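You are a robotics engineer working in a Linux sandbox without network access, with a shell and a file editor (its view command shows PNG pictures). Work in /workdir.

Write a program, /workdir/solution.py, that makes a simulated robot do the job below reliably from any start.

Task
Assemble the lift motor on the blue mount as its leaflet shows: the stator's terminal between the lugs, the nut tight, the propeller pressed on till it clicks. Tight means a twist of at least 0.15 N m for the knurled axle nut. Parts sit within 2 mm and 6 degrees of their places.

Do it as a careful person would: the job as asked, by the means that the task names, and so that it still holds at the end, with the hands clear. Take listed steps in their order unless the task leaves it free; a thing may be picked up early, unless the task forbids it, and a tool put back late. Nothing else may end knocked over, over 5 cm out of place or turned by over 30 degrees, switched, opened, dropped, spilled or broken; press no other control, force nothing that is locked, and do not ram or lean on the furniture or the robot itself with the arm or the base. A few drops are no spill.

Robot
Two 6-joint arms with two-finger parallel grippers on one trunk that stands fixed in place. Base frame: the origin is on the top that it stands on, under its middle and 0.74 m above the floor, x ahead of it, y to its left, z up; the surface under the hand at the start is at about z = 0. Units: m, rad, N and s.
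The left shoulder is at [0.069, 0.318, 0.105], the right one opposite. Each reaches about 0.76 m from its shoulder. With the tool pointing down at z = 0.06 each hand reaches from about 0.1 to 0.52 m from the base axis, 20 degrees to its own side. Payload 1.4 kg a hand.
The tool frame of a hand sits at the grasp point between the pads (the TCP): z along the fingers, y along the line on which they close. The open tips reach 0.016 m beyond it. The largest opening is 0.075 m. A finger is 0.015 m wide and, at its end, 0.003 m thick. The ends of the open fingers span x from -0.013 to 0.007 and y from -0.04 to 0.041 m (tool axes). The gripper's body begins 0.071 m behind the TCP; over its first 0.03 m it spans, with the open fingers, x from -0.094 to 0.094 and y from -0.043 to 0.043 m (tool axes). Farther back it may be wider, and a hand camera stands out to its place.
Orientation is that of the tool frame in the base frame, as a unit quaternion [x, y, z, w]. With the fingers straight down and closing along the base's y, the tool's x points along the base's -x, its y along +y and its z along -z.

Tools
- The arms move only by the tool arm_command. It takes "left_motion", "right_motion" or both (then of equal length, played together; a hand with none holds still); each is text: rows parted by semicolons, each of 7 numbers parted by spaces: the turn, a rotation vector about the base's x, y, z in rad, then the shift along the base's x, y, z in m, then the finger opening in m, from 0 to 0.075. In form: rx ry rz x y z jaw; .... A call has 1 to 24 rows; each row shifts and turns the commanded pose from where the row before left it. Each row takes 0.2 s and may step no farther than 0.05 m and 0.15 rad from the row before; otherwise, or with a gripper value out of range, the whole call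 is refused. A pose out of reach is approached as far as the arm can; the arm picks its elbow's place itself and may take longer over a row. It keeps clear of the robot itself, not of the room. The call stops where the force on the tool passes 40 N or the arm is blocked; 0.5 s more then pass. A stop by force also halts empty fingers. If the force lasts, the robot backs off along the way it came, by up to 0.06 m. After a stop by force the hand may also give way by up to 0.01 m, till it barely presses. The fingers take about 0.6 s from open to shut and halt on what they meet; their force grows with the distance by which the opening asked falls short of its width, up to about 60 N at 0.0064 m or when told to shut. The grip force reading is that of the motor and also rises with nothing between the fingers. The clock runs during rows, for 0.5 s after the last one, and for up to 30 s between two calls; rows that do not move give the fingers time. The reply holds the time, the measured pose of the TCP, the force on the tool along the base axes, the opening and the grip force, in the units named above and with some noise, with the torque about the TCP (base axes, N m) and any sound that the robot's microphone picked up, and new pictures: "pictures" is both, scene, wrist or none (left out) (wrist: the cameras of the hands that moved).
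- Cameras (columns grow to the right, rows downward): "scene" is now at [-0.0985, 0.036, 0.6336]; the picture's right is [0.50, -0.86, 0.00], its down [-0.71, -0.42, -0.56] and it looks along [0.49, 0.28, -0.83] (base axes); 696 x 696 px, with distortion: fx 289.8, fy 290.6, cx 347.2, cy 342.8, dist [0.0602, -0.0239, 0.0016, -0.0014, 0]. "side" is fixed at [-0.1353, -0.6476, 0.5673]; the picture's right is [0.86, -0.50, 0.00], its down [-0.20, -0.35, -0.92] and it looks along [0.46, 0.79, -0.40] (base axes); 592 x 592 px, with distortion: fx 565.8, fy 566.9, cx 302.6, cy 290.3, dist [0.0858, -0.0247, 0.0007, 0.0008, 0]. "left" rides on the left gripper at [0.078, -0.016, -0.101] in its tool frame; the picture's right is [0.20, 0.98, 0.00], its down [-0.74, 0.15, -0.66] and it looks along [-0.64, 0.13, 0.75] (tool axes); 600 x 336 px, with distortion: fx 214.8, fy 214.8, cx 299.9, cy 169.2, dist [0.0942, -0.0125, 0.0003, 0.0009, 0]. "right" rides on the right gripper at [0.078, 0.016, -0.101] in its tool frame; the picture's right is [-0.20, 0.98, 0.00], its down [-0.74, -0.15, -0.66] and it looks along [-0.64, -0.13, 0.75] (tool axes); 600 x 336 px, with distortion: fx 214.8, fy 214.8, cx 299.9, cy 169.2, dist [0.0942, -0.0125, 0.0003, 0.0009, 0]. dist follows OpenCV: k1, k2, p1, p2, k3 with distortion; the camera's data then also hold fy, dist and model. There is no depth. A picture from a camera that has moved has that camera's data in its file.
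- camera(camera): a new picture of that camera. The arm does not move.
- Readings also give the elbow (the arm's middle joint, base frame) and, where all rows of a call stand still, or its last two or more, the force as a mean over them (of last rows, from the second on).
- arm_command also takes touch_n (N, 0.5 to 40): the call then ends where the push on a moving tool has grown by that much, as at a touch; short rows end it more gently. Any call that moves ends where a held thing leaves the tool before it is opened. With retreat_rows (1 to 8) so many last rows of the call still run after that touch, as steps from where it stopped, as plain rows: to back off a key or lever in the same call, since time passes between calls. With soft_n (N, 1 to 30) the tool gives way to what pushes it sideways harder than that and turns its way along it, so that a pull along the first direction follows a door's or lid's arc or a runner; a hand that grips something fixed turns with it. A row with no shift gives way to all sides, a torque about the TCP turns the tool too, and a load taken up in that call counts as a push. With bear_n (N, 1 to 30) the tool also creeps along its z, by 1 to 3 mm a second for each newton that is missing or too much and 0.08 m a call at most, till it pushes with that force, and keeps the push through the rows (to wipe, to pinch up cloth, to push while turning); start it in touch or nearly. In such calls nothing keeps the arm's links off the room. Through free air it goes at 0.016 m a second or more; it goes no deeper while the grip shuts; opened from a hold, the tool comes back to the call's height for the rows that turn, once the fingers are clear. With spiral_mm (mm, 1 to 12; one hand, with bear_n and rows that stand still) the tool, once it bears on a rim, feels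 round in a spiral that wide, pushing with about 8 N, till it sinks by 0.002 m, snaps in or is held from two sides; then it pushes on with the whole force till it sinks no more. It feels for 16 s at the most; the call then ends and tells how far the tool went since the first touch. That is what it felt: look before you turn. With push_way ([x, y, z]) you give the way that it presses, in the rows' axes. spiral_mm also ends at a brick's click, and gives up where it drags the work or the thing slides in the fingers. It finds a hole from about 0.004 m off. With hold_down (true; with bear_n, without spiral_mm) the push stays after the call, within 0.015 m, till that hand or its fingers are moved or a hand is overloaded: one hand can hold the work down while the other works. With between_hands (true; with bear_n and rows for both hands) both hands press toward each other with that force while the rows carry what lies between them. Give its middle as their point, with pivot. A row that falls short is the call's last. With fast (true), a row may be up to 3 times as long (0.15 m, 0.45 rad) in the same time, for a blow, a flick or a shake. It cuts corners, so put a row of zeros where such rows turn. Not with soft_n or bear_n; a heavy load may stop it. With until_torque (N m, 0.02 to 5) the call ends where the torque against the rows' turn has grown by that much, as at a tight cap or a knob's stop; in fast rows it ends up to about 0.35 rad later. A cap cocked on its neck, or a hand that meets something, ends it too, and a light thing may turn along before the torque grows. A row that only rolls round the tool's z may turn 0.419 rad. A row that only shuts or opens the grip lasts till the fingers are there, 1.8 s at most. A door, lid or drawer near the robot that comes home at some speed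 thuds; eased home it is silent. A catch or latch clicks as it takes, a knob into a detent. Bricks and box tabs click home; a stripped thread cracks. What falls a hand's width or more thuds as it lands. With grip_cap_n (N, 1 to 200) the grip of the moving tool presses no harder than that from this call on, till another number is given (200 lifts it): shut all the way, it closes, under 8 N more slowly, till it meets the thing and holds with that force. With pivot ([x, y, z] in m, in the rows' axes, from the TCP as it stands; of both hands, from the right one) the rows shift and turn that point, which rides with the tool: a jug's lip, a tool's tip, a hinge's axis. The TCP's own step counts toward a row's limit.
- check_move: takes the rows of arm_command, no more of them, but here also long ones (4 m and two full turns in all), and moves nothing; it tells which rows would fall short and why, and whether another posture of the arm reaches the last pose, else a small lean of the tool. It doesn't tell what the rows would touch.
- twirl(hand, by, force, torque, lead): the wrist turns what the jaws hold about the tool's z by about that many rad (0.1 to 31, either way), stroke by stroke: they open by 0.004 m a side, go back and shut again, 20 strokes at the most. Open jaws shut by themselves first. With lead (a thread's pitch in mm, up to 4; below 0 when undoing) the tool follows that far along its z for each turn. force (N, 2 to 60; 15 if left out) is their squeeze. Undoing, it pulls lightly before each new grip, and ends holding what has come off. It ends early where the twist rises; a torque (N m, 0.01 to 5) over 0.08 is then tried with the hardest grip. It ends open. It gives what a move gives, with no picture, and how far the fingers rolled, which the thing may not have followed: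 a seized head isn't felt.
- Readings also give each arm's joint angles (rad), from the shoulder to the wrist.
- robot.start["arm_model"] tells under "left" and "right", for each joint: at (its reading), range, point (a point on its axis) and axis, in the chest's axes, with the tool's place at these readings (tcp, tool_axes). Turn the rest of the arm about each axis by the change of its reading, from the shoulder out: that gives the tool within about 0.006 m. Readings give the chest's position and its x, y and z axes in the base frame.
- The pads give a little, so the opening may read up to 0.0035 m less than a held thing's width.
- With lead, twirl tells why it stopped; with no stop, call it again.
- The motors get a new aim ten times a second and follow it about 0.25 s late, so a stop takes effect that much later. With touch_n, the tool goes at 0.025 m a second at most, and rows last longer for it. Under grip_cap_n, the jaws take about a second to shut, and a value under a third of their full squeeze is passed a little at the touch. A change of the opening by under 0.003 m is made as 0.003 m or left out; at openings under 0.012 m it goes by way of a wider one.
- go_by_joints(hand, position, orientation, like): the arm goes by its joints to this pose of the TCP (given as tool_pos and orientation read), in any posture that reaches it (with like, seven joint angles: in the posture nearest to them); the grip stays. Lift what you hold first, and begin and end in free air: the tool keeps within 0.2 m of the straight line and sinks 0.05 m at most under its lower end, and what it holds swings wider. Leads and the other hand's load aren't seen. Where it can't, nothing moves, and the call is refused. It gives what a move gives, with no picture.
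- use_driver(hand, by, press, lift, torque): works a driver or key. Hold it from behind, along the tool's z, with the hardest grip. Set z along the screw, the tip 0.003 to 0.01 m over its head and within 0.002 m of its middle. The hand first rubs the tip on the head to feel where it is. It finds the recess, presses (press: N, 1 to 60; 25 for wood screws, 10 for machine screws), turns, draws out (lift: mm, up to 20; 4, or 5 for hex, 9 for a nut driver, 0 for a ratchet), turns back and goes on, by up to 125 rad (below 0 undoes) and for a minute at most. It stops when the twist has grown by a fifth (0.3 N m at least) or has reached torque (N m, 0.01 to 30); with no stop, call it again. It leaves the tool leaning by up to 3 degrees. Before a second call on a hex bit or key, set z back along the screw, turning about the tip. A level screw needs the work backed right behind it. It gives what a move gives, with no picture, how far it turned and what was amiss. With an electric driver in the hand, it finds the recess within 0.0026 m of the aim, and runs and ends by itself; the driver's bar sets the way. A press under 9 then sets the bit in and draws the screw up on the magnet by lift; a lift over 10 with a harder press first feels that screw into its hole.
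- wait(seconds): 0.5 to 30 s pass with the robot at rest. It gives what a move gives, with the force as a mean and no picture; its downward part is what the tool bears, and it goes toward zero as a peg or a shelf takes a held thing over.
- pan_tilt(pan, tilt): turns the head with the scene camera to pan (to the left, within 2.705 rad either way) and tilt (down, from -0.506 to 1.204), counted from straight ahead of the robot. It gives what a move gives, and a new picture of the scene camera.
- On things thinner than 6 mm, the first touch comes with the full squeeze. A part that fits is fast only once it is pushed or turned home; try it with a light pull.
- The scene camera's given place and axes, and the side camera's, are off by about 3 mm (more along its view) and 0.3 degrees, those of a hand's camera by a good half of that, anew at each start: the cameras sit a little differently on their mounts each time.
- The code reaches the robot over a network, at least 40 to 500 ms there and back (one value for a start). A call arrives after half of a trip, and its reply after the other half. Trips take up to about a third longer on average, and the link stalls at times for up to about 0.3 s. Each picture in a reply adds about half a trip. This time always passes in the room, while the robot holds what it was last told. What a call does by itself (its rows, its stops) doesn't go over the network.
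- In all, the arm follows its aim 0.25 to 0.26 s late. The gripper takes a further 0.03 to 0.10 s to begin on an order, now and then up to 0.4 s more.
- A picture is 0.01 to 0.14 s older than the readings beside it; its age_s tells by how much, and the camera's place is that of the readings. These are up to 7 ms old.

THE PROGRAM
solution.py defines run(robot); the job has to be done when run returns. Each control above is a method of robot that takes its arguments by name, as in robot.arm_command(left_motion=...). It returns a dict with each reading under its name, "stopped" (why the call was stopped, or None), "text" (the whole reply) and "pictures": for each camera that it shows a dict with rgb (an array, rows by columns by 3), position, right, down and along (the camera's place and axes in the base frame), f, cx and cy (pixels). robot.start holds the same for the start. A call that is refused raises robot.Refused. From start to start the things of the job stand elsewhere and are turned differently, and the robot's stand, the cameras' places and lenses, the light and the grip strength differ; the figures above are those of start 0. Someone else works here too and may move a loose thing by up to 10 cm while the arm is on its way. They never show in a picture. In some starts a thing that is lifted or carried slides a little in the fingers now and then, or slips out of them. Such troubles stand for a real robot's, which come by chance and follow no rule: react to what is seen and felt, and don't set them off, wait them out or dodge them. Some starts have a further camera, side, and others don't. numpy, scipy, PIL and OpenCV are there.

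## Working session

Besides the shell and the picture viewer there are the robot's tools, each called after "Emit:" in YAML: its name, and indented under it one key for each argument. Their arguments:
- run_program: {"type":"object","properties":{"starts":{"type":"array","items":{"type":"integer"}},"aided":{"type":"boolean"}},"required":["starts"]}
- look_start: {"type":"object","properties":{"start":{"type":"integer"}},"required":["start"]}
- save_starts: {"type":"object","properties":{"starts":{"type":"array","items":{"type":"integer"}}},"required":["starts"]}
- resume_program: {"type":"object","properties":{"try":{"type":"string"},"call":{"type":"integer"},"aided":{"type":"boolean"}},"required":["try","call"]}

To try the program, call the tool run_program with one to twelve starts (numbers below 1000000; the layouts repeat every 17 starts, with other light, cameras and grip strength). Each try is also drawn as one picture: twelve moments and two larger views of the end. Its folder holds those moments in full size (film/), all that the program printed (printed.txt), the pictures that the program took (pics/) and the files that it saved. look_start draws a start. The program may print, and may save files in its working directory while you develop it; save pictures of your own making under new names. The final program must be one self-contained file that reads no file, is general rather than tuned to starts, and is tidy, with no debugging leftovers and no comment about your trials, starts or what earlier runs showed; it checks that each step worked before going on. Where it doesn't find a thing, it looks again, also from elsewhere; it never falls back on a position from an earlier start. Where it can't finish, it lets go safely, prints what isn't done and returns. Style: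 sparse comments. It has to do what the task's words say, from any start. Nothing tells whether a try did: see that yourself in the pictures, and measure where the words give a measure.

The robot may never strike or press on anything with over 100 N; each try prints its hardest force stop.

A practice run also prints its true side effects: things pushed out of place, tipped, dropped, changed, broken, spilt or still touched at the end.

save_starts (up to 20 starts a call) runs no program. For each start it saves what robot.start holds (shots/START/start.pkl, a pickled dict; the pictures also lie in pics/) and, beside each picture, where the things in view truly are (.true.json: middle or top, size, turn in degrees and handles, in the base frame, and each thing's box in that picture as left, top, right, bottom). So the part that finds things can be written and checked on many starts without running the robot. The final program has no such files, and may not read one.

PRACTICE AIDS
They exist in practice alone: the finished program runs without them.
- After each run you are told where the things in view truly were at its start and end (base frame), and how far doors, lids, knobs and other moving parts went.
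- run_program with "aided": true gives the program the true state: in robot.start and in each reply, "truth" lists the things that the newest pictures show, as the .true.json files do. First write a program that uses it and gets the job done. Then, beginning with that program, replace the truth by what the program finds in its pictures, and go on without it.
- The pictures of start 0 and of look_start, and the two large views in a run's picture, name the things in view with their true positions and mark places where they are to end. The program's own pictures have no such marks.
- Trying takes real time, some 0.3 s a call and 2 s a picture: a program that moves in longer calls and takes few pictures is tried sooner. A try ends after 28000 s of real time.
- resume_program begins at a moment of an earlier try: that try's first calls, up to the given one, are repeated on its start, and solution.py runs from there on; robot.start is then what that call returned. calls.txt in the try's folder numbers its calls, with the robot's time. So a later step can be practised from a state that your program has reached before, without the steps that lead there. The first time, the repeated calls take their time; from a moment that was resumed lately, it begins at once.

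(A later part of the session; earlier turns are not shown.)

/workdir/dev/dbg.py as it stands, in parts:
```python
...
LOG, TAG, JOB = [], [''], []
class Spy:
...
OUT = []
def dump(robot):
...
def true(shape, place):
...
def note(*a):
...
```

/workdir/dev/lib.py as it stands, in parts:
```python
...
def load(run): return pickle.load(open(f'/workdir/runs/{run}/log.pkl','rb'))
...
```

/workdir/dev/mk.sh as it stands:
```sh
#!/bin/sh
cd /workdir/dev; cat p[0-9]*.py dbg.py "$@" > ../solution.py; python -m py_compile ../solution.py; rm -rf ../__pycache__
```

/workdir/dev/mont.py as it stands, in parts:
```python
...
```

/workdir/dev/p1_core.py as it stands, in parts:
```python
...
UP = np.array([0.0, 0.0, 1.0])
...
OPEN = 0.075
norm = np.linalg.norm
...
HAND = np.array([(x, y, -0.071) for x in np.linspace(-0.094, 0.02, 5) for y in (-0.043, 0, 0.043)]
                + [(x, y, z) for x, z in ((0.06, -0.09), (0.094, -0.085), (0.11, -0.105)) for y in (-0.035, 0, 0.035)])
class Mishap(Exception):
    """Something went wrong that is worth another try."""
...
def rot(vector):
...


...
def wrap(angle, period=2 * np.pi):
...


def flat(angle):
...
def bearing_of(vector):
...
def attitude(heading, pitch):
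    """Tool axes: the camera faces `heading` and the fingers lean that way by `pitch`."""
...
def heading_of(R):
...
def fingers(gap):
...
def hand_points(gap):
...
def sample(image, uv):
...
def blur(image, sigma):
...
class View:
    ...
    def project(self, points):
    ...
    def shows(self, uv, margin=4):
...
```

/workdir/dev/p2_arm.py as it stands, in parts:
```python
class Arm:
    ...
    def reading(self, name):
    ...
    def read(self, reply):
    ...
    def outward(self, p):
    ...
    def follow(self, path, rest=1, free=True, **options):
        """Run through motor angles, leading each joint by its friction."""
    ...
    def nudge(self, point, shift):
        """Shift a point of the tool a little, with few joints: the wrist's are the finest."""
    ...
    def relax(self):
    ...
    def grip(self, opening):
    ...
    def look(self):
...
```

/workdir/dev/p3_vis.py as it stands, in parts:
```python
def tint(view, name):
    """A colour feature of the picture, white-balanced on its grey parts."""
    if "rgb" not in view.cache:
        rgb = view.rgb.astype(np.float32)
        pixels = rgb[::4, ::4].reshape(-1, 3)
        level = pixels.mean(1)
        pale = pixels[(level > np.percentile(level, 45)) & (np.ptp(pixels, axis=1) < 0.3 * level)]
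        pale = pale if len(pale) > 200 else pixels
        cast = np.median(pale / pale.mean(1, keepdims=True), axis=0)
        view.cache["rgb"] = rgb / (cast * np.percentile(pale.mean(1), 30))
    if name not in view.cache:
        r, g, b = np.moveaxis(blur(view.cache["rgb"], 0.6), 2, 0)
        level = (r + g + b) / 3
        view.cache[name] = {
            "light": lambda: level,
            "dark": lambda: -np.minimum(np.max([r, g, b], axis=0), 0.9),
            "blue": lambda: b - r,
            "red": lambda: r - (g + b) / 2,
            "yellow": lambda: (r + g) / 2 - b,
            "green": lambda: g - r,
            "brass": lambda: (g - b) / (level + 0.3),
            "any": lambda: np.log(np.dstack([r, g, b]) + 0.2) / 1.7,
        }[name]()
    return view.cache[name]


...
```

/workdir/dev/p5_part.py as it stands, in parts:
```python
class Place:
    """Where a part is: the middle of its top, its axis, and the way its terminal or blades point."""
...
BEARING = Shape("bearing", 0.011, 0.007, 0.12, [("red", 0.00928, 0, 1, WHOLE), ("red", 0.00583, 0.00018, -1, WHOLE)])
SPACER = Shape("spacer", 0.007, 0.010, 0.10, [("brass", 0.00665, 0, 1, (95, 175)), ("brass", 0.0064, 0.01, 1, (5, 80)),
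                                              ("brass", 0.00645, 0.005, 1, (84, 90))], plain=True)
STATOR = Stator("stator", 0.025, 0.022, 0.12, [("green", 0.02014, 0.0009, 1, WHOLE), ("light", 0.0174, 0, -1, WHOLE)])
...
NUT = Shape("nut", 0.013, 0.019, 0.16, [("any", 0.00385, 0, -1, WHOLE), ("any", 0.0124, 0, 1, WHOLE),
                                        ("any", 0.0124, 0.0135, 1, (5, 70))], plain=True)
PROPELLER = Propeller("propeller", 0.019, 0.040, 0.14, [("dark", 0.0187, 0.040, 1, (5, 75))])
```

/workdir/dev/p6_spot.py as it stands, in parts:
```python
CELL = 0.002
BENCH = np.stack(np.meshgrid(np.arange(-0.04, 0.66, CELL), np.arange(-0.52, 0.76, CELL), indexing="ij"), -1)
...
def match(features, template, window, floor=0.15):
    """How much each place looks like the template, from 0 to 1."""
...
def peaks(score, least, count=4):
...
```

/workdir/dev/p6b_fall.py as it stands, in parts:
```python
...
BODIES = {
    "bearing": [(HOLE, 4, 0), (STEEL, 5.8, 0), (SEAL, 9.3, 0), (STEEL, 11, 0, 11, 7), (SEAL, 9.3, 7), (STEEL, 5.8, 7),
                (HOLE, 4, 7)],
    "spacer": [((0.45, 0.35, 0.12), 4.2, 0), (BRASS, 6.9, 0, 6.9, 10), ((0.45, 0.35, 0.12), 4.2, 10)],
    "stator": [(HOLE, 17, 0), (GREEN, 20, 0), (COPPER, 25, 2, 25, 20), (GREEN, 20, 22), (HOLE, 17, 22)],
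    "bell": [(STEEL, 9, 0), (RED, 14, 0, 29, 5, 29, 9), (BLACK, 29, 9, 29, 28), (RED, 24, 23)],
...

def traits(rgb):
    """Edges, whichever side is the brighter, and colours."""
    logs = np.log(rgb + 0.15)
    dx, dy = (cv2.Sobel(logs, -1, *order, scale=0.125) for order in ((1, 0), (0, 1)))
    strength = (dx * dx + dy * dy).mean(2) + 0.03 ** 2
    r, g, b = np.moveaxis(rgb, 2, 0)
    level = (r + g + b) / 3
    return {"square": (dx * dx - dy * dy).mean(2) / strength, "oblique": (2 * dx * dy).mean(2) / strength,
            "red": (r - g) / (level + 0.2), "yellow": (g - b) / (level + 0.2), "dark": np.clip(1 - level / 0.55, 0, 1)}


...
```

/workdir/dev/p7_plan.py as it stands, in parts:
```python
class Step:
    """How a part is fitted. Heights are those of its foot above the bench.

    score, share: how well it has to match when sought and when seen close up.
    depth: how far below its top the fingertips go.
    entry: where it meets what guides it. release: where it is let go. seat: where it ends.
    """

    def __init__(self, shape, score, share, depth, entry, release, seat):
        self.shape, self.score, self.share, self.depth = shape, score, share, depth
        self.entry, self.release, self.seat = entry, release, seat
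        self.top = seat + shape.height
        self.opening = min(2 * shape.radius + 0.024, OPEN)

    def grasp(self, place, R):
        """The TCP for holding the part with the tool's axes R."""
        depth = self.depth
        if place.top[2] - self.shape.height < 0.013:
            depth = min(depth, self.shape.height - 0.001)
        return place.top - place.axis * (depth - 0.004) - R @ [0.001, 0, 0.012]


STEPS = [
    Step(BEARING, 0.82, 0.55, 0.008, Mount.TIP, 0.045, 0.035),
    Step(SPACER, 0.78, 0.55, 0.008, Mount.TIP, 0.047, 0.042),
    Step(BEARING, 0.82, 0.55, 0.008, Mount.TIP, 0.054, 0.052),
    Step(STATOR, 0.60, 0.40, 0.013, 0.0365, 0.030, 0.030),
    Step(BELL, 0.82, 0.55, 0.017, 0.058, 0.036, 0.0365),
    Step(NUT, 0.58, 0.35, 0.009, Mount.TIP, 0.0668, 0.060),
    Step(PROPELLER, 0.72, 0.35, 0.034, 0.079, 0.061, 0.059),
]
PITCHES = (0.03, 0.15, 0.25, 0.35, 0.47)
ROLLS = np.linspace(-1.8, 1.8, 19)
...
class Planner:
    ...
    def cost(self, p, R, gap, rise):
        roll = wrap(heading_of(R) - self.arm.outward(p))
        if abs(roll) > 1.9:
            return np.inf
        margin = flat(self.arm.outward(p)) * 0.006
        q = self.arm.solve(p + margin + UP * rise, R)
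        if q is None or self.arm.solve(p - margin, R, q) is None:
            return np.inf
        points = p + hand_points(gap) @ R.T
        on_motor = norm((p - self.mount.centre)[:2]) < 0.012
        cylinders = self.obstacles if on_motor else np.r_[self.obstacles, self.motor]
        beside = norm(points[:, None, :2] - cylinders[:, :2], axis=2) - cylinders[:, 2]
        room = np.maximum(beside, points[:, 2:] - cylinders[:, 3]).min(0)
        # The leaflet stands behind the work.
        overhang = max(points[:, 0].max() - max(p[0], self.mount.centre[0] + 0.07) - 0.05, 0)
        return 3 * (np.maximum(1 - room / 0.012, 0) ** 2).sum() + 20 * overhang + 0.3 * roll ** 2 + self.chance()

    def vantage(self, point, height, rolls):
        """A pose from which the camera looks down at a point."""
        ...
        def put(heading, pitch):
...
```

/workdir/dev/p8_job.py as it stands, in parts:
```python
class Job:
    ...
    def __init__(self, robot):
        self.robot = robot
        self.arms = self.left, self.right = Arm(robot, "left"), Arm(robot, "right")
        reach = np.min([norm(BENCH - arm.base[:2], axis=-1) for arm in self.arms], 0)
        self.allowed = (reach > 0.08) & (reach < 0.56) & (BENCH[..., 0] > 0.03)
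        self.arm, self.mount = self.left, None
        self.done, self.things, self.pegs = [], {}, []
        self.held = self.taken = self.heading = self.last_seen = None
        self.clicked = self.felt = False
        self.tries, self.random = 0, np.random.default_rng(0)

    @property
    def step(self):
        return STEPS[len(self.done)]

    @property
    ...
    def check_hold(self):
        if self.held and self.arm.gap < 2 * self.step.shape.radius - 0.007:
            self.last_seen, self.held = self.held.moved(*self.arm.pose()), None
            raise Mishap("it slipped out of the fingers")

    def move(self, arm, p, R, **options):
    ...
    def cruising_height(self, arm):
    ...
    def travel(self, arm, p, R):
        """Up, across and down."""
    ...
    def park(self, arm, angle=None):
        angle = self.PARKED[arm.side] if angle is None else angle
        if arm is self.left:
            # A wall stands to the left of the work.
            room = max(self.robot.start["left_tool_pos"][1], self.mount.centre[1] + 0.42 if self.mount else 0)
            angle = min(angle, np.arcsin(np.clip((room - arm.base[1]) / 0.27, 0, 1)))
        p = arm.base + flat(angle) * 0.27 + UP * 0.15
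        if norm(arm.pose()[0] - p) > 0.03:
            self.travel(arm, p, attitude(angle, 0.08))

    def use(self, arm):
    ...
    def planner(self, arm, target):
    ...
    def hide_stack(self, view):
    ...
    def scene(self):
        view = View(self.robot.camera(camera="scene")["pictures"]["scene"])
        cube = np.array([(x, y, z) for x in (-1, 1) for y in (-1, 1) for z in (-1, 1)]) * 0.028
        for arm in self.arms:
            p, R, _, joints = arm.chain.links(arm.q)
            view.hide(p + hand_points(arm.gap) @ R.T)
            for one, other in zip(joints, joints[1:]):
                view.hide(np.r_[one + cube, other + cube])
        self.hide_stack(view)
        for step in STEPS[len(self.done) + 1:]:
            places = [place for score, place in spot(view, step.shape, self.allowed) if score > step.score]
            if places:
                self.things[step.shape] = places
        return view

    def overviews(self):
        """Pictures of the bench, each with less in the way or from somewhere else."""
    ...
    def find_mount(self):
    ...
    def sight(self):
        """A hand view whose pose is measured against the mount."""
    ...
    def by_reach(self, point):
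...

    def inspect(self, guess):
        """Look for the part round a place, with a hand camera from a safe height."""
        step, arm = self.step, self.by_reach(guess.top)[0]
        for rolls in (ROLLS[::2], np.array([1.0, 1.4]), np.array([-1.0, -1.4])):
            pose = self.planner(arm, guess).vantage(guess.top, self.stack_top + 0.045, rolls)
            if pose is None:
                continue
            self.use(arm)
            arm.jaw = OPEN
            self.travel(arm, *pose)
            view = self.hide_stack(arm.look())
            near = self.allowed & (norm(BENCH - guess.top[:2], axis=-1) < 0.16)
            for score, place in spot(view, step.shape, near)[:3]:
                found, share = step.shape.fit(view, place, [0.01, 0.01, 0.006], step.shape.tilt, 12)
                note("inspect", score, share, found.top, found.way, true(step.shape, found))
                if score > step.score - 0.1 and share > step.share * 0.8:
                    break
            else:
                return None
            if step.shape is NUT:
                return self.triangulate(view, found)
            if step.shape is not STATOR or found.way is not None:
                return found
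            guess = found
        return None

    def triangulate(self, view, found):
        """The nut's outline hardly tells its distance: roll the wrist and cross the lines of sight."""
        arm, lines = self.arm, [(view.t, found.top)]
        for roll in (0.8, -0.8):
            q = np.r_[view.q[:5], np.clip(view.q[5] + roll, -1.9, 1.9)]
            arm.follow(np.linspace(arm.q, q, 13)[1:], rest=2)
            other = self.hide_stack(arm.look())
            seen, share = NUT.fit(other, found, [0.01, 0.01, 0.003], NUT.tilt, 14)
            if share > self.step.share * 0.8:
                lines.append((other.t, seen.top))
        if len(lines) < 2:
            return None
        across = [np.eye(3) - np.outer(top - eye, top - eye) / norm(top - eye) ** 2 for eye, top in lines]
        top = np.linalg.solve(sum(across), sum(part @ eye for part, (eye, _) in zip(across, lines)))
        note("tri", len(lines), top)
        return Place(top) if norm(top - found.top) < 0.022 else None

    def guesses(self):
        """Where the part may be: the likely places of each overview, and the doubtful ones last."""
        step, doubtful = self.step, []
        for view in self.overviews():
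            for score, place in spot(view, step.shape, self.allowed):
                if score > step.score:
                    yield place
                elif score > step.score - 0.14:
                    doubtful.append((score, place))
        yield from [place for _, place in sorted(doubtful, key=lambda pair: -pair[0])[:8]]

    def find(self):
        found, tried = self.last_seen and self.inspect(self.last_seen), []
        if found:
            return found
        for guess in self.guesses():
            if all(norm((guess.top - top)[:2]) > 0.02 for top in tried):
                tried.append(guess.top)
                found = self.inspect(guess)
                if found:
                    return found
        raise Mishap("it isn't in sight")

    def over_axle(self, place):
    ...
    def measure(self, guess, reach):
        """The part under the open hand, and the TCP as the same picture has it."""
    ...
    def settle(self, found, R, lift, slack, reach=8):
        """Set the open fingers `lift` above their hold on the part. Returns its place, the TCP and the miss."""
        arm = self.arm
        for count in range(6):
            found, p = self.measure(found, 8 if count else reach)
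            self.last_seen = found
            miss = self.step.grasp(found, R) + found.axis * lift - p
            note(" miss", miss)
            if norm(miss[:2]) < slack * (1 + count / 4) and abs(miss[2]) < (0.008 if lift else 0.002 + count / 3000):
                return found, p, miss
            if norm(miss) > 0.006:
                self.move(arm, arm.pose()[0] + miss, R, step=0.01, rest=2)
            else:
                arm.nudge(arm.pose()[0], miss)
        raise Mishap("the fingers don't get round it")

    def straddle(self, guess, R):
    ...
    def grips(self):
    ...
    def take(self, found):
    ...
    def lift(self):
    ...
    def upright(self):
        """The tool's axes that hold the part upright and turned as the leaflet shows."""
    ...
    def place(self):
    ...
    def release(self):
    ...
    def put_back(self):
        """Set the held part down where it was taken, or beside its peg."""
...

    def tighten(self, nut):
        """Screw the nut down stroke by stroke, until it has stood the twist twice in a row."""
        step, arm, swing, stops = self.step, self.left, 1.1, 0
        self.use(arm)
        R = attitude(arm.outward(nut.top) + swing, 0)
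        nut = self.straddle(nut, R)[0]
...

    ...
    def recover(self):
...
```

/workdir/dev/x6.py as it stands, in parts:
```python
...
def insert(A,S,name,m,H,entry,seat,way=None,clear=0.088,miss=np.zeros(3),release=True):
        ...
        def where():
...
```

```bash
cd /workdir/dev
python - <<'E'
import re
s=open('p6b_fall.py').read()
a=s.index('def traits'); 
s=s[:a]+'''AXES = [flat(angle) * np.sin(tilt) + UP * np.cos(tilt)
        for tilt, count in ((0, 1), (0.45, 8), (np.pi / 2, 18), (1.9, 14), (2.7, 8), (np.pi, 1))
        for angle in np.arange(count) * 2 * np.pi / count]


def bench_colours(view, known):
    """The bench from above. What this view doesn't show stays as it was known."""
    uv = view.project(np.dstack([BENCH, np.full(BENCH.shape[:2], 0.012)]))
    colours = cv2.remap(tint(view, "any"), uv.astype(np.float32), None, cv2.INTER_LINEAR)
    return np.where(view.shows(uv)[..., None], colours, known)


def relief(colours, radius):
    """How much a thing of this radius stands out from its surroundings. NaN where the bench is unseen."""
    seen = np.isfinite(colours).astype(np.float32)
    inner, outer = (blur(np.nan_to_num(colours), sigma) / (blur(seen, sigma) + 1e-3)
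                    for sigma in np.array([0.33, 1.5]) * radius / CELL)
    return norm(inner - outer + 0 * colours, axis=-1)


def spot_changes(before, now, shape, near, allowed):
    """Places where something of the part's size has turned up, the likeliest first."""
    new = np.nan_to_num(np.fmin(relief(now - before, shape.radius), relief(now, shape.radius)))
    score = blur(new, shape.radius / CELL / 3) * allowed / (1 + (norm(BENCH - near[:2], axis=-1) / 0.15) ** 2)
    return [Place(np.r_[BENCH[i, j], 0.022]) for _, i, j in peaks(score, 0.05, 2)]


def traits(rgb):
    """Edges, whichever side is the brighter, and colours."""
    dx, dy = (cv2.Sobel(np.log(rgb + 0.15), -1, *order, scale=0.125) for order in ((1, 0), (0, 1)))
    strength = (dx * dx + dy * dy).mean(2) + 0.01
    r, g, b = np.moveaxis(rgb, 2, 0)
    level = (r + g + b) / 3
    return {"square": (dx * dx - dy * dy).mean(2) / strength, "oblique": (2 * dx * dy).mean(2) / strength,
            "red": 1.5 * (r - g) / (level + 0.2), "yellow": 1.5 * (g - b) / (level + 0.2),
            "dark": np.maximum(0.7 - 1.3 * level, 0)}


def paint(view, shape, middle, axis, half):
    """A small picture of the part, centred on its middle."""
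    picture = np.ones((2 * half + 1, 2 * half + 1, 3), np.float32)
    ring = flat(np.linspace(0, 6.1, 24)) @ np.linalg.svd(axis[None])[2][[1, 2, 0]]
    top, corner = middle + axis * shape.height / 2, view.project(middle) - half
    for colour, *circles in BODIES[shape.name][::-1 if (view.t - middle) @ axis > 0 else 1]:
        radii, depths = np.reshape(circles, (-1, 2, 1, 1)).swapaxes(0, 1) / 1000
        uv = view.project(top + ring * radii - axis * depths).reshape(-1, 2) - corner
        cv2.fillConvexPoly(picture, cv2.convexHull((uv * 16).astype(np.int32)), colour, shift=4)
    return picture


def match_pose(views, shape, middle, axes, reach):
    """The likeliest pose near a place, as (score, middle, axis)."""
    steps = np.linspace(-reach, reach, 29)
    grid = middle + np.stack(np.meshgrid(steps, steps, np.linspace(-0.008, 0.008, 9)), -1).reshape(-1, 3)
    scores = np.zeros((len(axes), len(grid)))
    for view in views:
        scale = 1.2 * view.K[0, 0] / max((middle - view.t) @ view.R[:, 2], 0.1)
        half = int(scale * np.hypot(shape.radius, shape.height / 2)) + 5
        wide, centre = half + int(scale * (reach + 0.008)), view.project(middle)
        seen = traits(blur(cv2.getRectSubPix(tint(view, "rgb"), (2 * wide + 1,) * 2, tuple(centre)), 0.8))
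        uv = view.project(grid) - centre + wide
        for score, axis in zip(scores, axes):
            picture = paint(view, shape, middle, axis, half)
            window = cv2.dilate(np.uint8(picture[..., 1] < 1), np.ones((7, 7)))
            fit = match(seen, traits(blur(picture, 1.0)), window)
            score += sample(0.7 * cv2.dilate(fit, np.ones((3, 3))) + 0.3 * fit, uv) / len(views)
    i, j = np.unravel_index(scores.argmax(), scores.shape)
    return scores[i, j], grid[j], axes[i]


def how_it_lies(views, shape, near):
    """The pose of a part that may have tipped over, as (score, middle, axis)."""
    _, middle, axis = match_pose(views, shape, np.r_[near[:2], 0.016], AXES, 0.028)
    sides, turns = np.linalg.svd(axis[None])[2][1:], np.linspace(-0.26, 0.26, 5)
    return match_pose(views, shape, middle, [rot([a, b] @ sides) @ axis for a in turns for b in turns], 0.01)
'''
open('p6b_fall.py','w').write(s)
E
sed -i 's/=lie(/=how_it_lies(/' /tmp/f5.py; python /tmp/f5.py
cat > /tmp/f8.py <<'E'
import sys; sys.path.insert(0,'/workdir/dev')
from lib import *
C=pickle.load(open('/tmp/fallen.pkl','rb')); SH={s.shape.name:s.shape for s in STEPS}
NAMES={'ball':'bearing','rotor bell':'bell','brass':'spacer','axle nut':'nut','spinner':'propeller','stator':'stator'}
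for k in [C[i] for i in (0,2,4,6,7,1)]:
    L=load(k['run']); i=k['views'][0].i; T=[(n,np.array(t['centre']),t['tilt']) for t in L[i]['r']['truth'] for key,n in NAMES.items() if key in t['name']]
    T0=[('peg',np.array(t['centre']),0) for t in L[0]['r']['truth'] if 'bearing' in t['name'] and all(norm(np.array(t['centre'])-c)>.02 for _,c,_ in T)]
    for n,c,tilt in T+T0+[('mount',k['mount'][0]+[-.04,.04,0],0)]:
        if not all(v.shows(v.project(c[None]),25)[0] for v in k['views']): continue
        row=[]
        for name,sh in SH.items():
            s,m,a=how_it_lies(k['views'],sh,c); row.append('%s%s %.2f t%3.0f d%2.0f'%('*' if name==n else ' ',name[:4],s,np.degrees(np.arccos(np.clip(a[2],-1,1))),1000*norm((m-c)[:2])))
        print(k['run'][-2:],'%-8s%4d'%(n[:7],tilt),'|'.join(row),flush=True)
    del L
E
python /tmp/f8.py
```

```text
024_start34 bearing 90.0 -150.0 | 0.44 [1.343 2.625 1.   ] tilt 90 az 120 1.4s
024_start34 bell 180.0 -150.0 | 0.79 [3.059 2.525 0.   ] tilt 173 az 180 2.5s
024_start35 nut 90.0 -61.0 | 0.55 [-6.678 -4.192 -8.   ] tilt 90 az 33 1.7s
024_start35 propeller 107.0 -112.0 | 0.69 [-2.766 -1.979 -3.   ] tilt 110 az 44 2.4s
024_start36 bearing 90.0 -103.0 | 0.54 [ 5.767  8.387 -1.   ] tilt 97 az 167 1.5s
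024_start36 propeller 107.0 -152.0 | 0.72 [6.884 6.207 1.   ] tilt 109 az -129 2.5s
024_start37 spacer 90.0 99.0 | 0.75 [ 2.375 -1.094 -6.   ] tilt 94 az -173 1.4s
024_start39 spacer 90.0 19.0 | 0.71 [-2.23   6.339  4.   ] tilt 97 az 107 1.3s
024_start39 propeller 90.0 -24.0 | 0.76 [-3.436 -0.867  1.   ] tilt 90 az 67 2.4s
024_start43 propeller 90.0 -178.0 | 0.75 [ 0.058  3.784 -1.   ] tilt 90 az -87 2.4s
024_start47 propeller 180.0 -36.0 | 0.73 [ 0.072  0.832 -7.   ] tilt 180 az 0 2.3s
024_start50 bell 180.0 86.0 | 0.78 [ 0.674  1.758 -4.   ] tilt 180 az 0 2.8s
024_start50 propeller 90.0 167.0 | 0.75 [-0.911  4.47   1.   ] tilt 90 az -107 2.4s
34 bearing    0 *bear 0.80 t  7 d 3| spac 0.42 t155 d 4| stat 0.29 t 90 d19| bell 0.21 t110 d 6| nut 0.29 t180 d 4| prop 0.16 t 26 d10
34 bearing   90 *bear 0.45 t 90 d 3| spac 0.64 t  0 d24| stat 0.27 t108 d 8| bell 0.21 t 83 d46| nut 0.33 t146 d 6| prop 0.34 t154 d38
34 spacer     0  bear 0.44 t 90 d29|*spac 0.64 t173 d 3| stat 0.27 t109 d21| bell 0.19 t 75 d38| nut 0.32 t173 d 2| prop 0.18 t 97 d30
34 stator     0  bear 0.27 t 32 d28| spac 0.40 t 26 d31|*stat 0.56 t180 d 7| bell 0.19 t116 d15| nut 0.24 t 26 d 9| prop 0.42 t169 d 5
35 nut       90  bear 0.33 t 94 d13| spac 0.16 t 90 d12| stat 0.12 t144 d 9| bell 0.07 t124 d16|*nut 0.54 t 90 d 8| prop 0.17 t 30 d 5
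36 bearing   90 *bear 0.56 t 97 d10| spac 0.23 t112 d28| stat 0.19 t119 d35| bell 0.11 t 97 d27| nut 0.25 t109 d10| prop 0.23 t105 d21
37 bearing    0 *bear 0.74 t  7 d 3| spac 0.49 t 39 d 3| stat 0.34 t116 d19| bell 0.22 t109 d19| nut 0.33 t101 d27| prop 0.20 t 75 d 7
37 spacer    90  bear 0.41 t116 d31|*spac 0.75 t 83 d 3| stat 0.34 t116 d21| bell 0.21 t109 d29| nut 0.33 t109 d35| prop 0.18 t 75 d11
37 stator     0  bear 0.40 t 35 d20| spac 0.67 t 90 d24|*stat 0.51 t173 d11| bell 0.26 t103 d 0| nut 0.22 t 37 d17| prop 0.33 t173 d13
37 peg        0  bear 0.30 t114 d36| spac 0.40 t 97 d 5| stat 0.35 t123 d39| bell 0.20 t 94 d36| nut 0.36 t 83 d 4| prop 0.22 t 97 d51
39 spacer    90  bear 0.37 t116 d31|*spac 0.71 t 97 d 6| stat 0.27 t107 d17| bell 0.20 t 97 d38| nut 0.33 t 90 d 1| prop 0.33 t 75 d39
39 stator     0  bear 0.32 t167 d28| spac 0.58 t 94 d32|*stat 0.52 t  7 d 5| bell 0.23 t110 d 7| nut 0.25 t161 d10| prop 0.40 t180 d 7
39 peg        0  bear 0.33 t173 d30| spac 0.71 t 97 d29| stat 0.27 t105 d41| bell 0.17 t105 d54| nut 0.27 t140 d30| prop 0.20 t 93 d34
34 bell     180  bear 0.47 t154 d 6| spac 0.27 t  0 d12| stat 0.50 t117 d 7|*bell 0.80 t180 d 5| nut 0.20 t 75 d44| prop 0.28 t163 d21
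```

```bash
cd /workdir/dev; python - <<'E'
def sub(f,a,b,n=1):
    s=open(f).read(); assert s.count(a)>=1,(f,a); assert n==0 or s.count(a)==n,(f,a,s.count(a)); open(f,'w').write(s.replace(a,b))
sub('p3_vis.py','''        view.cache["rgb"] = rgb / (cast * np.percentile(pale.mean(1), 30))''','''        view.cache["rgb"] = rgb / (cast * np.percentile(pale.mean(1), 30))''')
sub('p7_plan.py','''    score, share: how well it has to match when sought and when seen close up.
''','''    score, share, likeness: how well it has to match when sought, when seen close up, and after a fall.
''')
sub('p7_plan.py','''    def __init__(self, shape, score, share, depth, entry, release, seat):
        self.shape, self.score, self.share, self.depth = shape, score, share, depth
        self.entry, self.release, self.seat = entry, release, seat
''','''    def __init__(self, shape, score, share, likeness, depth, entry, release, seat):
        self.shape, self.score, self.share, self.likeness = shape, score, share, likeness
        self.depth, self.entry, self.release, self.seat = depth, entry, release, seat
''')
sub('p7_plan.py','BEARING, 0.82, 0.55,','BEARING, 0.82, 0.55, 0.41,',2)
sub('p7_plan.py','SPACER, 0.78, 0.55,','SPACER, 0.78, 0.55, 0.59,')
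sub('p7_plan.py','STATOR, 0.60, 0.40,','STATOR, 0.60, 0.40, 0.43,')
sub('p7_plan.py','BELL, 0.82, 0.55,','BELL, 0.82, 0.55, 0.55,')
sub('p7_plan.py','NUT, 0.58, 0.35,','NUT, 0.58, 0.35, 0.42,')
sub('p7_plan.py','PROPELLER, 0.72, 0.35,','PROPELLER, 0.72, 0.35, 0.55,')
sub('p7_plan.py','depth = min(depth, self.shape.height - 0.001)','depth = min(depth, self.shape.height - 0.0017)')
sub('p7_plan.py','''        points = p + hand_points(gap) @ R.T
        on_motor''','''        points = p + hand_points(gap) @ R.T
        if points[:len(HAND), 2].min() < 0.012:
            return np.inf
        on_motor''')
open('p7_plan.py','a').write('''
    def free_spots(self, room):
        """Bare places within easy reach."""
        x, y = np.moveaxis(BENCH - self.mount.centre[:2], 2, 0)
        easy = np.abs(norm(BENCH - self.arm.base[:2], axis=-1) - 0.27)
        score = (np.minimum(room, 0.08) - 0.1 * easy) * (easy < 0.07) * (BENCH[..., 0] > 0.09)
        score *= (x < 0.08) & (y > -0.3) & (y < 0.42)
        spots = []
        for _ in range(6):
            spots.append(np.r_[BENCH.reshape(-1, 2)[score.argmax()], 0])
            score *= norm(BENCH - spots[-1][:2], axis=-1) > 0.05
        return spots

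    def overturn(self, step, middle, axis, way, room):
        """Poses for taking a tipped part across its level diameter, and for setting it down more upright."""
        shape, arm, inverted = step.shape, self.arm, axis[2] < -0.8
        hold = middle + axis * {NUT: 0.003, PROPELLER: -0.018 if inverted else 0.005}.get(shape, 0)
        headings = bearing_of(axis) + np.array([0, np.pi])
        if inverted:
            headings = arm.outward(middle) + ROLLS[::2] if way is None else bearing_of(way) + np.array([1.57, -1.57])

        def option(point, heading, pitch):
            R = attitude(heading, pitch)
            p = point - R @ [-0.001, 0, 0.006]
            return self.cost(p, R, step.opening, 0.025), heading, pitch, (p, R)

        def crowding(points, margin):
            gaps = sample(room, (points[:, 1::-1] - BENCH[0, 0, ::-1]) / CELL)
            return np.maximum(1 - gaps / margin, 0).max()

        pitches = np.linspace(-0.88, 0.88, 17)
        takes, puts = [option(hold, heading, pitch) for heading in headings for pitch in pitches], []
        height = shape.radius if inverted else max(shape.height / 2 + (hold - middle) @ axis, 0.011)
        for spot in self.free_spots(room):
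            for heading in arm.outward(spot) + np.array([-1.6, -1.3, 1.3, 1.6]):
                span = np.outer(np.linspace(-0.14, 0.14, 15), flat(heading + np.pi / 2)) * (shape is PROPELLER)
                crowd = 8 * crowding(spot[None], shape.radius + 0.035) + 5 * crowding(spot + span, 0.025)
                for pitch in pitches[::2] if abs(axis[2]) > 0.6 and not inverted else np.r_[pitches[:4], pitches[-4:]]:
                    cost, *put = option(spot + UP * height, heading, pitch)
                    puts.append((cost + crowd + crowding(put[2][0] + HAND @ put[2][1].T, 0.02), *put))

        def total(pair):
            (first, heading, start, _), (second, _, end, _) = pair
            left = np.arctan2(-axis @ flat(heading), axis[2]) + end - start
            return first + second + 6 * max(abs(wrap(left, np.pi if shape in REVERSIBLE else 2 * np.pi)), 0.1)

        best = min(((take, put) for take in takes for put in puts), key=total)
        note("overturn", arm.side, total(best), best[0][0], wrap(best[0][1] - arm.outward(middle)), best[0][2], "->", best[1][0], best[1][3][0], wrap(best[1][1] - arm.outward(best[1][3][0])), best[1][2])
        return (best[0][3], best[1][3]) if total(best) < np.inf else None
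''')
sub('p7_plan.py','''PITCHES = (''','''REVERSIBLE = (BEARING, SPACER, STATOR)
PITCHES = (''')
sub('p6b_fall.py','''def spot_changes(''','''def free_room(colours):
    """How far each place is from anything but bare bench."""
    return cv2.distanceTransform(np.uint8(relief(colours, 0.012) < 0.06), cv2.DIST_L2, 5) * CELL


def spot_changes(''')
J='p8_job.py'
sub(J,'''        self.done, self.things, self.pegs = [], {}, []
''','''        self.done, self.things, self.pegs = [], {}, []
        self.bench, self.before, self.fallen = np.full((*BENCH.shape[:2], 3), np.nan, np.float32), {}, set()
''')
sub(J,'''            self.last_seen, self.held = self.held.moved(*self.arm.pose()), None
            raise Mishap("it slipped''','''            self.last_seen, self.held = self.held.moved(*self.arm.pose()), None
            self.fallen.add(self.step.shape)
            raise Mishap("it slipped''')
sub(J,'''        self.hide_stack(view)
        for step in STEPS[len''','''        self.bench = bench_colours(self.hide_stack(view), self.bench)
        for step in STEPS[len''')
a=open(J).read(); i=a.index('    def inspect(self'); j=a.index('            near = self.allowed &')
a=a[:i]+'''    def hover(self, guess, rolls):
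        """A hand view of a place from a safe height, or None if it is out of reach."""
        arm = self.by_reach(guess.top)[0]
        pose = self.planner(arm, guess).vantage(guess.top, self.stack_top + 0.045, rolls)
        if pose is None:
            return None
        self.use(arm)
        arm.jaw = OPEN
        self.travel(arm, *pose)
        return self.hide_stack(arm.look())

    def rolled(self, view):
        """Two more views of the same place, with the wrist rolled either way."""
        for roll in (0.8, -0.8):
            q = np.r_[view.q[:5], np.clip(view.q[5] + roll, -1.9, 1.9)]
            self.arm.follow(np.linspace(self.arm.q, q, 13)[1:], rest=2)
            yield self.hide_stack(self.arm.look())

    def inspect(self, guess):
        """Look for the part round a place."""
        step = self.step
        for rolls in (ROLLS[::2], np.array([1.0, 1.4]), np.array([-1.0, -1.4])):
            view = self.hover(guess, rolls)
            if view is None:
                continue
'''+a[j:]
open(J,'w').write(a)
sub(J,'''        """The nut's outline hardly tells its distance: roll the wrist and cross the lines of sight."""
        arm, lines = self.arm, [(view.t, found.top)]
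        for roll in (0.8, -0.8):
            q = np.r_[view.q[:5], np.clip(view.q[5] + roll, -1.9, 1.9)]
            arm.follow(np.linspace(arm.q, q, 13)[1:], rest=2)
            other = self.hide_stack(arm.look())
''','''        """The nut's outline hardly tells its distance: cross several lines of sight."""
        lines = [(view.t, found.top)]
        for other in self.rolled(view):
''')
sub(J,'''        step, doubtful = self.step, []
        for view in self.overviews():
            for score''','''        step, doubtful, last = self.step, [], self.last_seen
        if step.shape in self.fallen:
            for arm in self.arms:
                self.park(arm)
        elif last:
            yield last
        for view in self.overviews():
            if step.shape in self.fallen:
                near = last.top if last else self.mount.centre
                yield from spot_changes(self.before[step.shape], self.bench, step.shape, near, self.allowed)
                yield from [last] if last else []
            for score''')
sub(J,'''        found, tried = self.last_seen and self.inspect(self.last_seen), []
        if found:
            return found
        for guess in self.guesses():
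            if all(norm((guess.top - top)[:2]) > 0.02 for top in tried):
                tried.append(guess.top)
                found = self.inspect(guess)
''','''        tried = []
        for guess in self.guesses():
            if all(norm((guess.top - top)[:2]) > 0.02 for top in tried):
                tried.append(guess.top)
                if self.step.shape in self.fallen:
                    guess = self.stand_up(guess)
                found = guess and self.inspect(guess)
''')
sub(J,'''        arm = self.arm
        for count in range(6):
            found, p = self.measure(found, 8 if count else reach)
            self.last_seen = found
            miss = self.step.grasp(found, R) + found.axis * lift - p
            note(" miss", miss)
            if norm(miss[:2]) < slack * (1 + count / 4) and abs(miss[2]) < (0.008 if lift else 0.002 + count / 3000):
                return found, p, miss
            if norm(miss) > 0.006:
                self.move(arm, arm.pose()[0] + miss, R, step=0.01, rest=2)
            else:
                arm.nudge(arm.pose()[0], miss)
        raise Mishap("the fingers don't get round it")
''','''        step, arm, miss = self.step, self.arm, UP
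        for count in range(8):
            found, p = self.measure(found, 8 if count else reach)
            self.last_seen = found
            last, miss, ease = miss, step.grasp(found, R) + found.axis * lift - p, min(count, 5)
            note(" miss", miss)
            low, high = (-0.008, 0.008) if lift else (-0.002 - step.depth * ease / 20, 0.002 + ease / 3000)
            if norm(miss[:2]) < slack * (1 + ease / 4) and low < miss[2] < high:
                return found, p, miss
            if norm(miss - last) < 0.3 * norm(last) and miss[2] < 0.001 and not self.over_axle(found):
                # The fingertips stand on something.
                if miss[2] < -0.006:
                    break
                arm.nudge(arm.pose()[0], miss * [1, 1, 0] + UP * 0.004)
            elif norm(miss) > 0.007:
                self.move(arm, arm.pose()[0] + miss, R, step=0.01, rest=2)
            else:
                arm.nudge(arm.pose()[0], miss)
        self.pegs += [[*(p + R @ finger[0])[:2], 0.003, p[2] - 0.008] for finger in fingers(arm.gap)]
        raise Mishap("the fingers don't get round it")
''')
sub(J,'''    def tighten(self, nut):''','''    def turn_over(self, middle, axis, way):
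        """Take a part that has tipped over, turn it toward upright and set it down. Returns roughly where."""
        step, arm = self.step, self.arm
        self.scene()
        plan = self.planner(arm, Place(middle)).overturn(step, middle, axis, way, free_room(self.bench))
        if plan is None:
            raise Mishap("it lies out of reach")
        (p, R), (spot, turned) = plan
        arm.jaw = step.opening
        self.travel(arm, p - R[:, 2] * 0.015 + UP * 0.022, R)
        arm.move(p, R, step=0.008, rest=2, free=False)
        note("reach", arm.pose()[0] - p, (arm.look(), true(step.shape, Place(middle)))[1], middle)
        arm.relax()
        arm.grip(0)
        note("grip", arm.gap)
        if not self.grips():
            raise Mishap("the fingers didn't close on it")
        self.move(arm, p + UP * 0.025, R, step=0.008, rest=0)
        height = self.cruising_height(arm) + max(step.shape.radius - 0.015, 0)
        self.move(arm, np.r_[p[:2], height], attitude(heading_of(R), 0.1))
        self.move(arm, np.r_[spot[:2], height], attitude(heading_of(turned), 0))
        self.move(arm, spot + UP * 0.035, turned)
        self.last_seen = Place(spot)
        note("carried", arm.gap, (arm.look(), true(step.shape, Place(spot)))[1])
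        if not self.grips():
            raise Mishap("it slipped out of the fingers")
        arm.move(spot - UP * 0.007, turned, step=0.006, rest=2, free=False)
        note("down", arm.pose()[0] - spot, arm.reading("ft_force") / 1000)
        self.release()
        self.move(arm, spot + UP * 0.045, turned, step=0.012)
        return self.last_seen

    def stand_up(self, guess):
        """Look at a part that may have tipped over, and turn it till it stands. Returns where, or None."""
        shape = self.step.shape
        for _ in range(7):
            view = self.hover(guess, ROLLS[3:-3:2])
            if view is None:
                return None
            score, middle, axis = how_it_lies([view, *self.rolled(view)], shape, guess.top)
            note("lies", score, middle, np.degrees(np.arccos(np.clip(axis[2], -1, 1))), np.degrees(bearing_of(axis)), true(shape, Place(middle)))
            if score < self.step.likeness:
                return None
            if shape in REVERSIBLE and axis[2] < 0:
                axis = -axis
            moved, guess = norm((middle - guess.top)[:2]), Place(middle + UP * shape.height / 2)
            if moved < 0.024:
                if axis[2] > 0.96:
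                    return guess
                blades = spot(view, shape, norm(BENCH - middle[:2], axis=-1) < 0.03)
                guess = self.turn_over(middle, axis, blades[0][1].way if blades else None)
        raise Mishap("it doesn't stay upright")

    def tighten(self, nut):''')
sub(J,'''            self.last_seen = None
            for self.tries in range(7):
                try:
                    note("==", step.shape.name, self.tries)
''','''            self.last_seen = None
            self.before.setdefault(step.shape, self.bench)
            for self.tries in range(10):
                try:
                    note("==", step.shape.name, self.tries)
                    if self.tries > 2:
                        self.fallen.add(step.shape)
''')
E
cat > e14.py <<'E'
def run(robot):
    robot = Spy(robot); job = Job(robot); JOB[:] = [job]; rnd = np.random.default_rng(int(robot.start['left_tool_pos'][0] * 1e5)); res = []
    try:
        job.find_mount()
        for arm in job.by_reach(job.mount.centre): job.use(arm)
        for k in WHICH:
            step = STEPS[k]
            job.done = STEPS[:k]; job.last_seen = None; name = {'bearing': 'ball', 'bell': 'rotor bell', 'spacer': 'brass', 'nut': 'axle nut', 'propeller': 'spinner'}.get(step.shape.name, step.shape.name)
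            job.before.setdefault(step.shape, job.bench)
            for attempt in range(ROUNDS + 1):
                n0 = len(LOG)
                for job.tries in range(4):
                    note('==', step.shape.name, job.tries)
                    try:
                        if job.tries: job.recover()
                        job.take(job.find()); job.lift(); break
                    except Mishap as m: note('MISHAP', m)
                else:
                    res.append((step.shape.name[:4], 'FAIL')); job.recover(); break
                if attempt: res.append((step.shape.name[:4], job.tries, sum('overturn' in l and int(l.split()[0]) > n0 for l in OUT), len(LOG) - n0))
                arm = job.arm
                try:
                    if attempt == ROUNDS: job.put_back(); break
                    p, R = arm.pose(); h = heading_of(R)
                    if step.shape is PROPELLER:
                        job.move(arm, np.r_[p[:2], 0.13], R, step=0.015)
                    else:
                        job.move(arm, np.r_[p[:2], 0.08], R, step=0.015)
                        job.move(arm, np.r_[p[:2], rnd.uniform(0.05, 0.08)], attitude(arm.outward(p) + rnd.uniform(-1, 1), 1.0))
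                    job.last_seen, job.held = job.held.moved(*arm.pose()), None; job.fallen.add(step.shape)
                    arm.grip(arm.gap + 0.005); job.recover()
                except Mishap as m: note('MISHAP', m); job.held = None; job.recover()
    finally:
        dump(robot); print(res)
WHICH = (0, 1, 4, 5, 6); ROUNDS = 1
E
./mk.sh e14.py
```

```text
(no output)
```

Emit:
run_program:
  starts: [51,52]
  aided: true

```text
start 51: the program ran to its end; ended at 1339 s after 756 calls; force stops 0; side effects: none; picture: runs/025_start51/film.png
truly, at the start (base frame, m): ball bearing middle [0.211, 0.18, 0.022], turned 98.0 degrees; ball bearing middle [0.27, 0.188, 0.022], turned 98.0 degrees; brass bearing spacer middle [0.218, 0.126, 0.023], turned 98.0 degrees; copper-wound stator middle [0.3, 0.125, 0.019], turned 79.0 degrees; rotor bell middle [0.188, 0.401, 0.014], turned 139.0 degrees; knurled axle nut middle [0.396, 0.115, 0.018], turned 98.0 degrees; spinner propeller middle [0.303, 0.545, 0.02], turned -76.0 degrees; quadcopter hub plate middle [0.325, -0.37, 0.024], turned -90.0 degrees; quadcopter leaflet middle [0.596, -0.37, 0.133], turned -90.0 degrees; white motor arm middle [0.38, -0.07, 0.039], turned 90.0 degrees; arm board middle [0.347, -0.07, 0.009], turned -90.0 degrees; top plate middle [0.462, -0.07, 0.023], turned 0.0 degrees; red motor arm middle [0.324, -0.07, 0.039], turned 90.0 degrees; white motor arm middle [0.268, -0.07, 0.039], turned 90.0 degrees; red motor arm middle [0.212, -0.07, 0.039], turned 90.0 degrees; flight controller middle [0.412, -0.615, 0.016], turned -90.0 degrees
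truly, at the end (base frame, m): ball bearing middle [0.216, 0.204, 0.012], turned 99.0 degrees; ball bearing middle [0.309, 0.164, 0.012], turned 149.0 degrees; brass bearing spacer middle [0.106, 0.499, 0.005], turned -67.0 degrees; copper-wound stator middle [0.299, 0.124, 0.019], turned 79.0 degrees; rotor bell middle [0.197, 0.334, 0.014], turned 146.0 degrees; knurled axle nut middle [0.089, 0.574, 0.012], turned 70.0 degrees; spinner propeller middle [0.259, 0.481, 0.019], turned -123.0 degrees; quadcopter hub plate middle [0.325, -0.37, 0.024], turned -90.0 degrees; flight controller middle [0.412, -0.615, 0.016], turned -90.0 degrees; quadcopter leaflet middle [0.596, -0.37, 0.133], turned -90.0 degrees; clip-in battery middle [0.472, -0.612, 0.021], turned -90.0 degrees; green push-on propeller middle [0.307, -0.675, 0.022], turned 0.0 degrees; orange push-on propeller middle [0.357, -0.675, 0.022], turned 0.0 degrees; green push-on propeller middle [0.257, -0.675, 0.022], turned 0.0 degrees; propeller board middle [0.347, -0.675, 0.014], turned -90.0 degrees; gold thumb nut middle [0.412, -0.677, 0.019], turned 90.0 degrees
calls 756 clock [1339.0] ["167 MISHAP it isn't where it was", "182 MISHAP the left arm can't reach [0.202 0.334 0.056]", '   ! 284 arm_command ["left hand out of reach, approached as far as the arm can: row 4 (ro', '284 MISHAP something held up the left arm', "344 MISHAP the fingers didn't close on it", "401 MISHAP it isn't in sight", "449 MISHAP it isn't in sight", "   ! 472 arm_command ['heard: thud']", "519 MISHAP the fingers didn't close on it", "709 MISHAP the fingers didn't close on it", "745 MISHAP the left arm can't reach [0.274 0.469 0.124]", "755 MISHAP the left arm can't reach [0.275 0.469 0.124]"]
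[('bear', 0, 0, 41), ('spac', 0, 1, 46), ('bell', 0, 0, 12), ('nut', 'FAIL'), ('prop', 'FAIL')]

start 52: the program ran to its end; ended at 1000 s after 576 calls; force stops 0; side effects: none; picture: runs/025_start52/film.png
truly, at the start (base frame, m): ball bearing middle [0.235, -0.082, 0.022], turned 69.0 degrees; ball bearing middle [0.292, -0.103, 0.022], turned 69.0 degrees; brass bearing spacer middle [0.216, -0.134, 0.023], turned 69.0 degrees; copper-wound stator middle [0.28, -0.181, 0.019], turned -111.0 degrees; rotor bell middle [0.434, -0.067, 0.014], turned -126.0 degrees; knurled axle nut middle [0.363, -0.202, 0.018], turned -50.0 degrees; spinner propeller middle [0.348, 0.217, 0.02], turned 49.0 degrees; red motor arm middle [0.374, -0.37, 0.039], turned 90.0 degrees; white motor arm middle [0.43, -0.37, 0.039], turned 90.0 degrees; white motor arm middle [0.318, -0.37, 0.039], turned 90.0 degrees; arm board middle [0.397, -0.37, 0.009], turned -90.0 degrees; top plate middle [0.512, -0.37, 0.023], turned 0.0 degrees; red motor arm middle [0.262, -0.37, 0.039], turned 90.0 degrees; motor parts board middle [0.304, -0.156, 0.012], turned -111.0 degrees; lift motor leaflet middle [0.612, 0.005, 0.133], turned -92.0 degrees; quadcopter hub plate middle [0.375, -0.67, 0.024], turned -90.0 degrees
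truly, at the end (base frame, m): ball bearing middle [0.252, -0.066, 0.012], turned 66.0 degrees; ball bearing middle [0.2, 0.007, 0.004], turned -116.0 degrees; brass bearing spacer middle [0.023, -0.114, 0.007], turned 94.0 degrees; copper-wound stator middle [0.281, -0.18, 0.019], turned -111.0 degrees; rotor bell middle [0.476, -0.079, 0.014], turned -139.0 degrees; knurled axle nut middle [0.294, 0.421, 0.01], turned 21.0 degrees; spinner propeller middle [0.333, 0.215, 0.02], turned 52.0 degrees; white motor arm middle [0.318, -0.37, 0.039], turned 90.0 degrees; red motor arm middle [0.262, -0.37, 0.039], turned 90.0 degrees; red motor arm middle [0.374, -0.37, 0.039], turned 90.0 degrees; arm board middle [0.397, -0.37, 0.009], turned -90.0 degrees; white motor arm middle [0.43, -0.37, 0.039], turned 90.0 degrees; top plate middle [0.512, -0.37, 0.023], turned 0.0 degrees; motor parts board middle [0.304, -0.155, 0.012], turned -111.0 degrees; quadcopter hub plate middle [0.375, -0.67, 0.024], turned -90.0 degrees; lift motor leaflet middle [0.612, 0.005, 0.133], turned -92.0 degrees
calls 576 clock [999.8] ['   ! 134 arm_command ["right hand out of reach, approached as far as the arm can: row 2 (r', "196 MISHAP it isn't in sight", '   ! 230 arm_command ["right hand out of reach, approached as far as the arm can: row 16 (', '230 MISHAP something held up the right arm', '   ! 242 arm_command ["right hand out of reach, approached as far as the arm can: row 16 (', "311 MISHAP it isn't in sight", "371 MISHAP it isn't in sight", "426 MISHAP it isn't where it was", "   ! 545 arm_command ['heard: thud']"]
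[('bear', 0, 1, 46), ('spac', 'FAIL'), ('bell', 0, 0, 20), ('nut', 0, 2, 73), ('prop', 0, 0, 22)]
```

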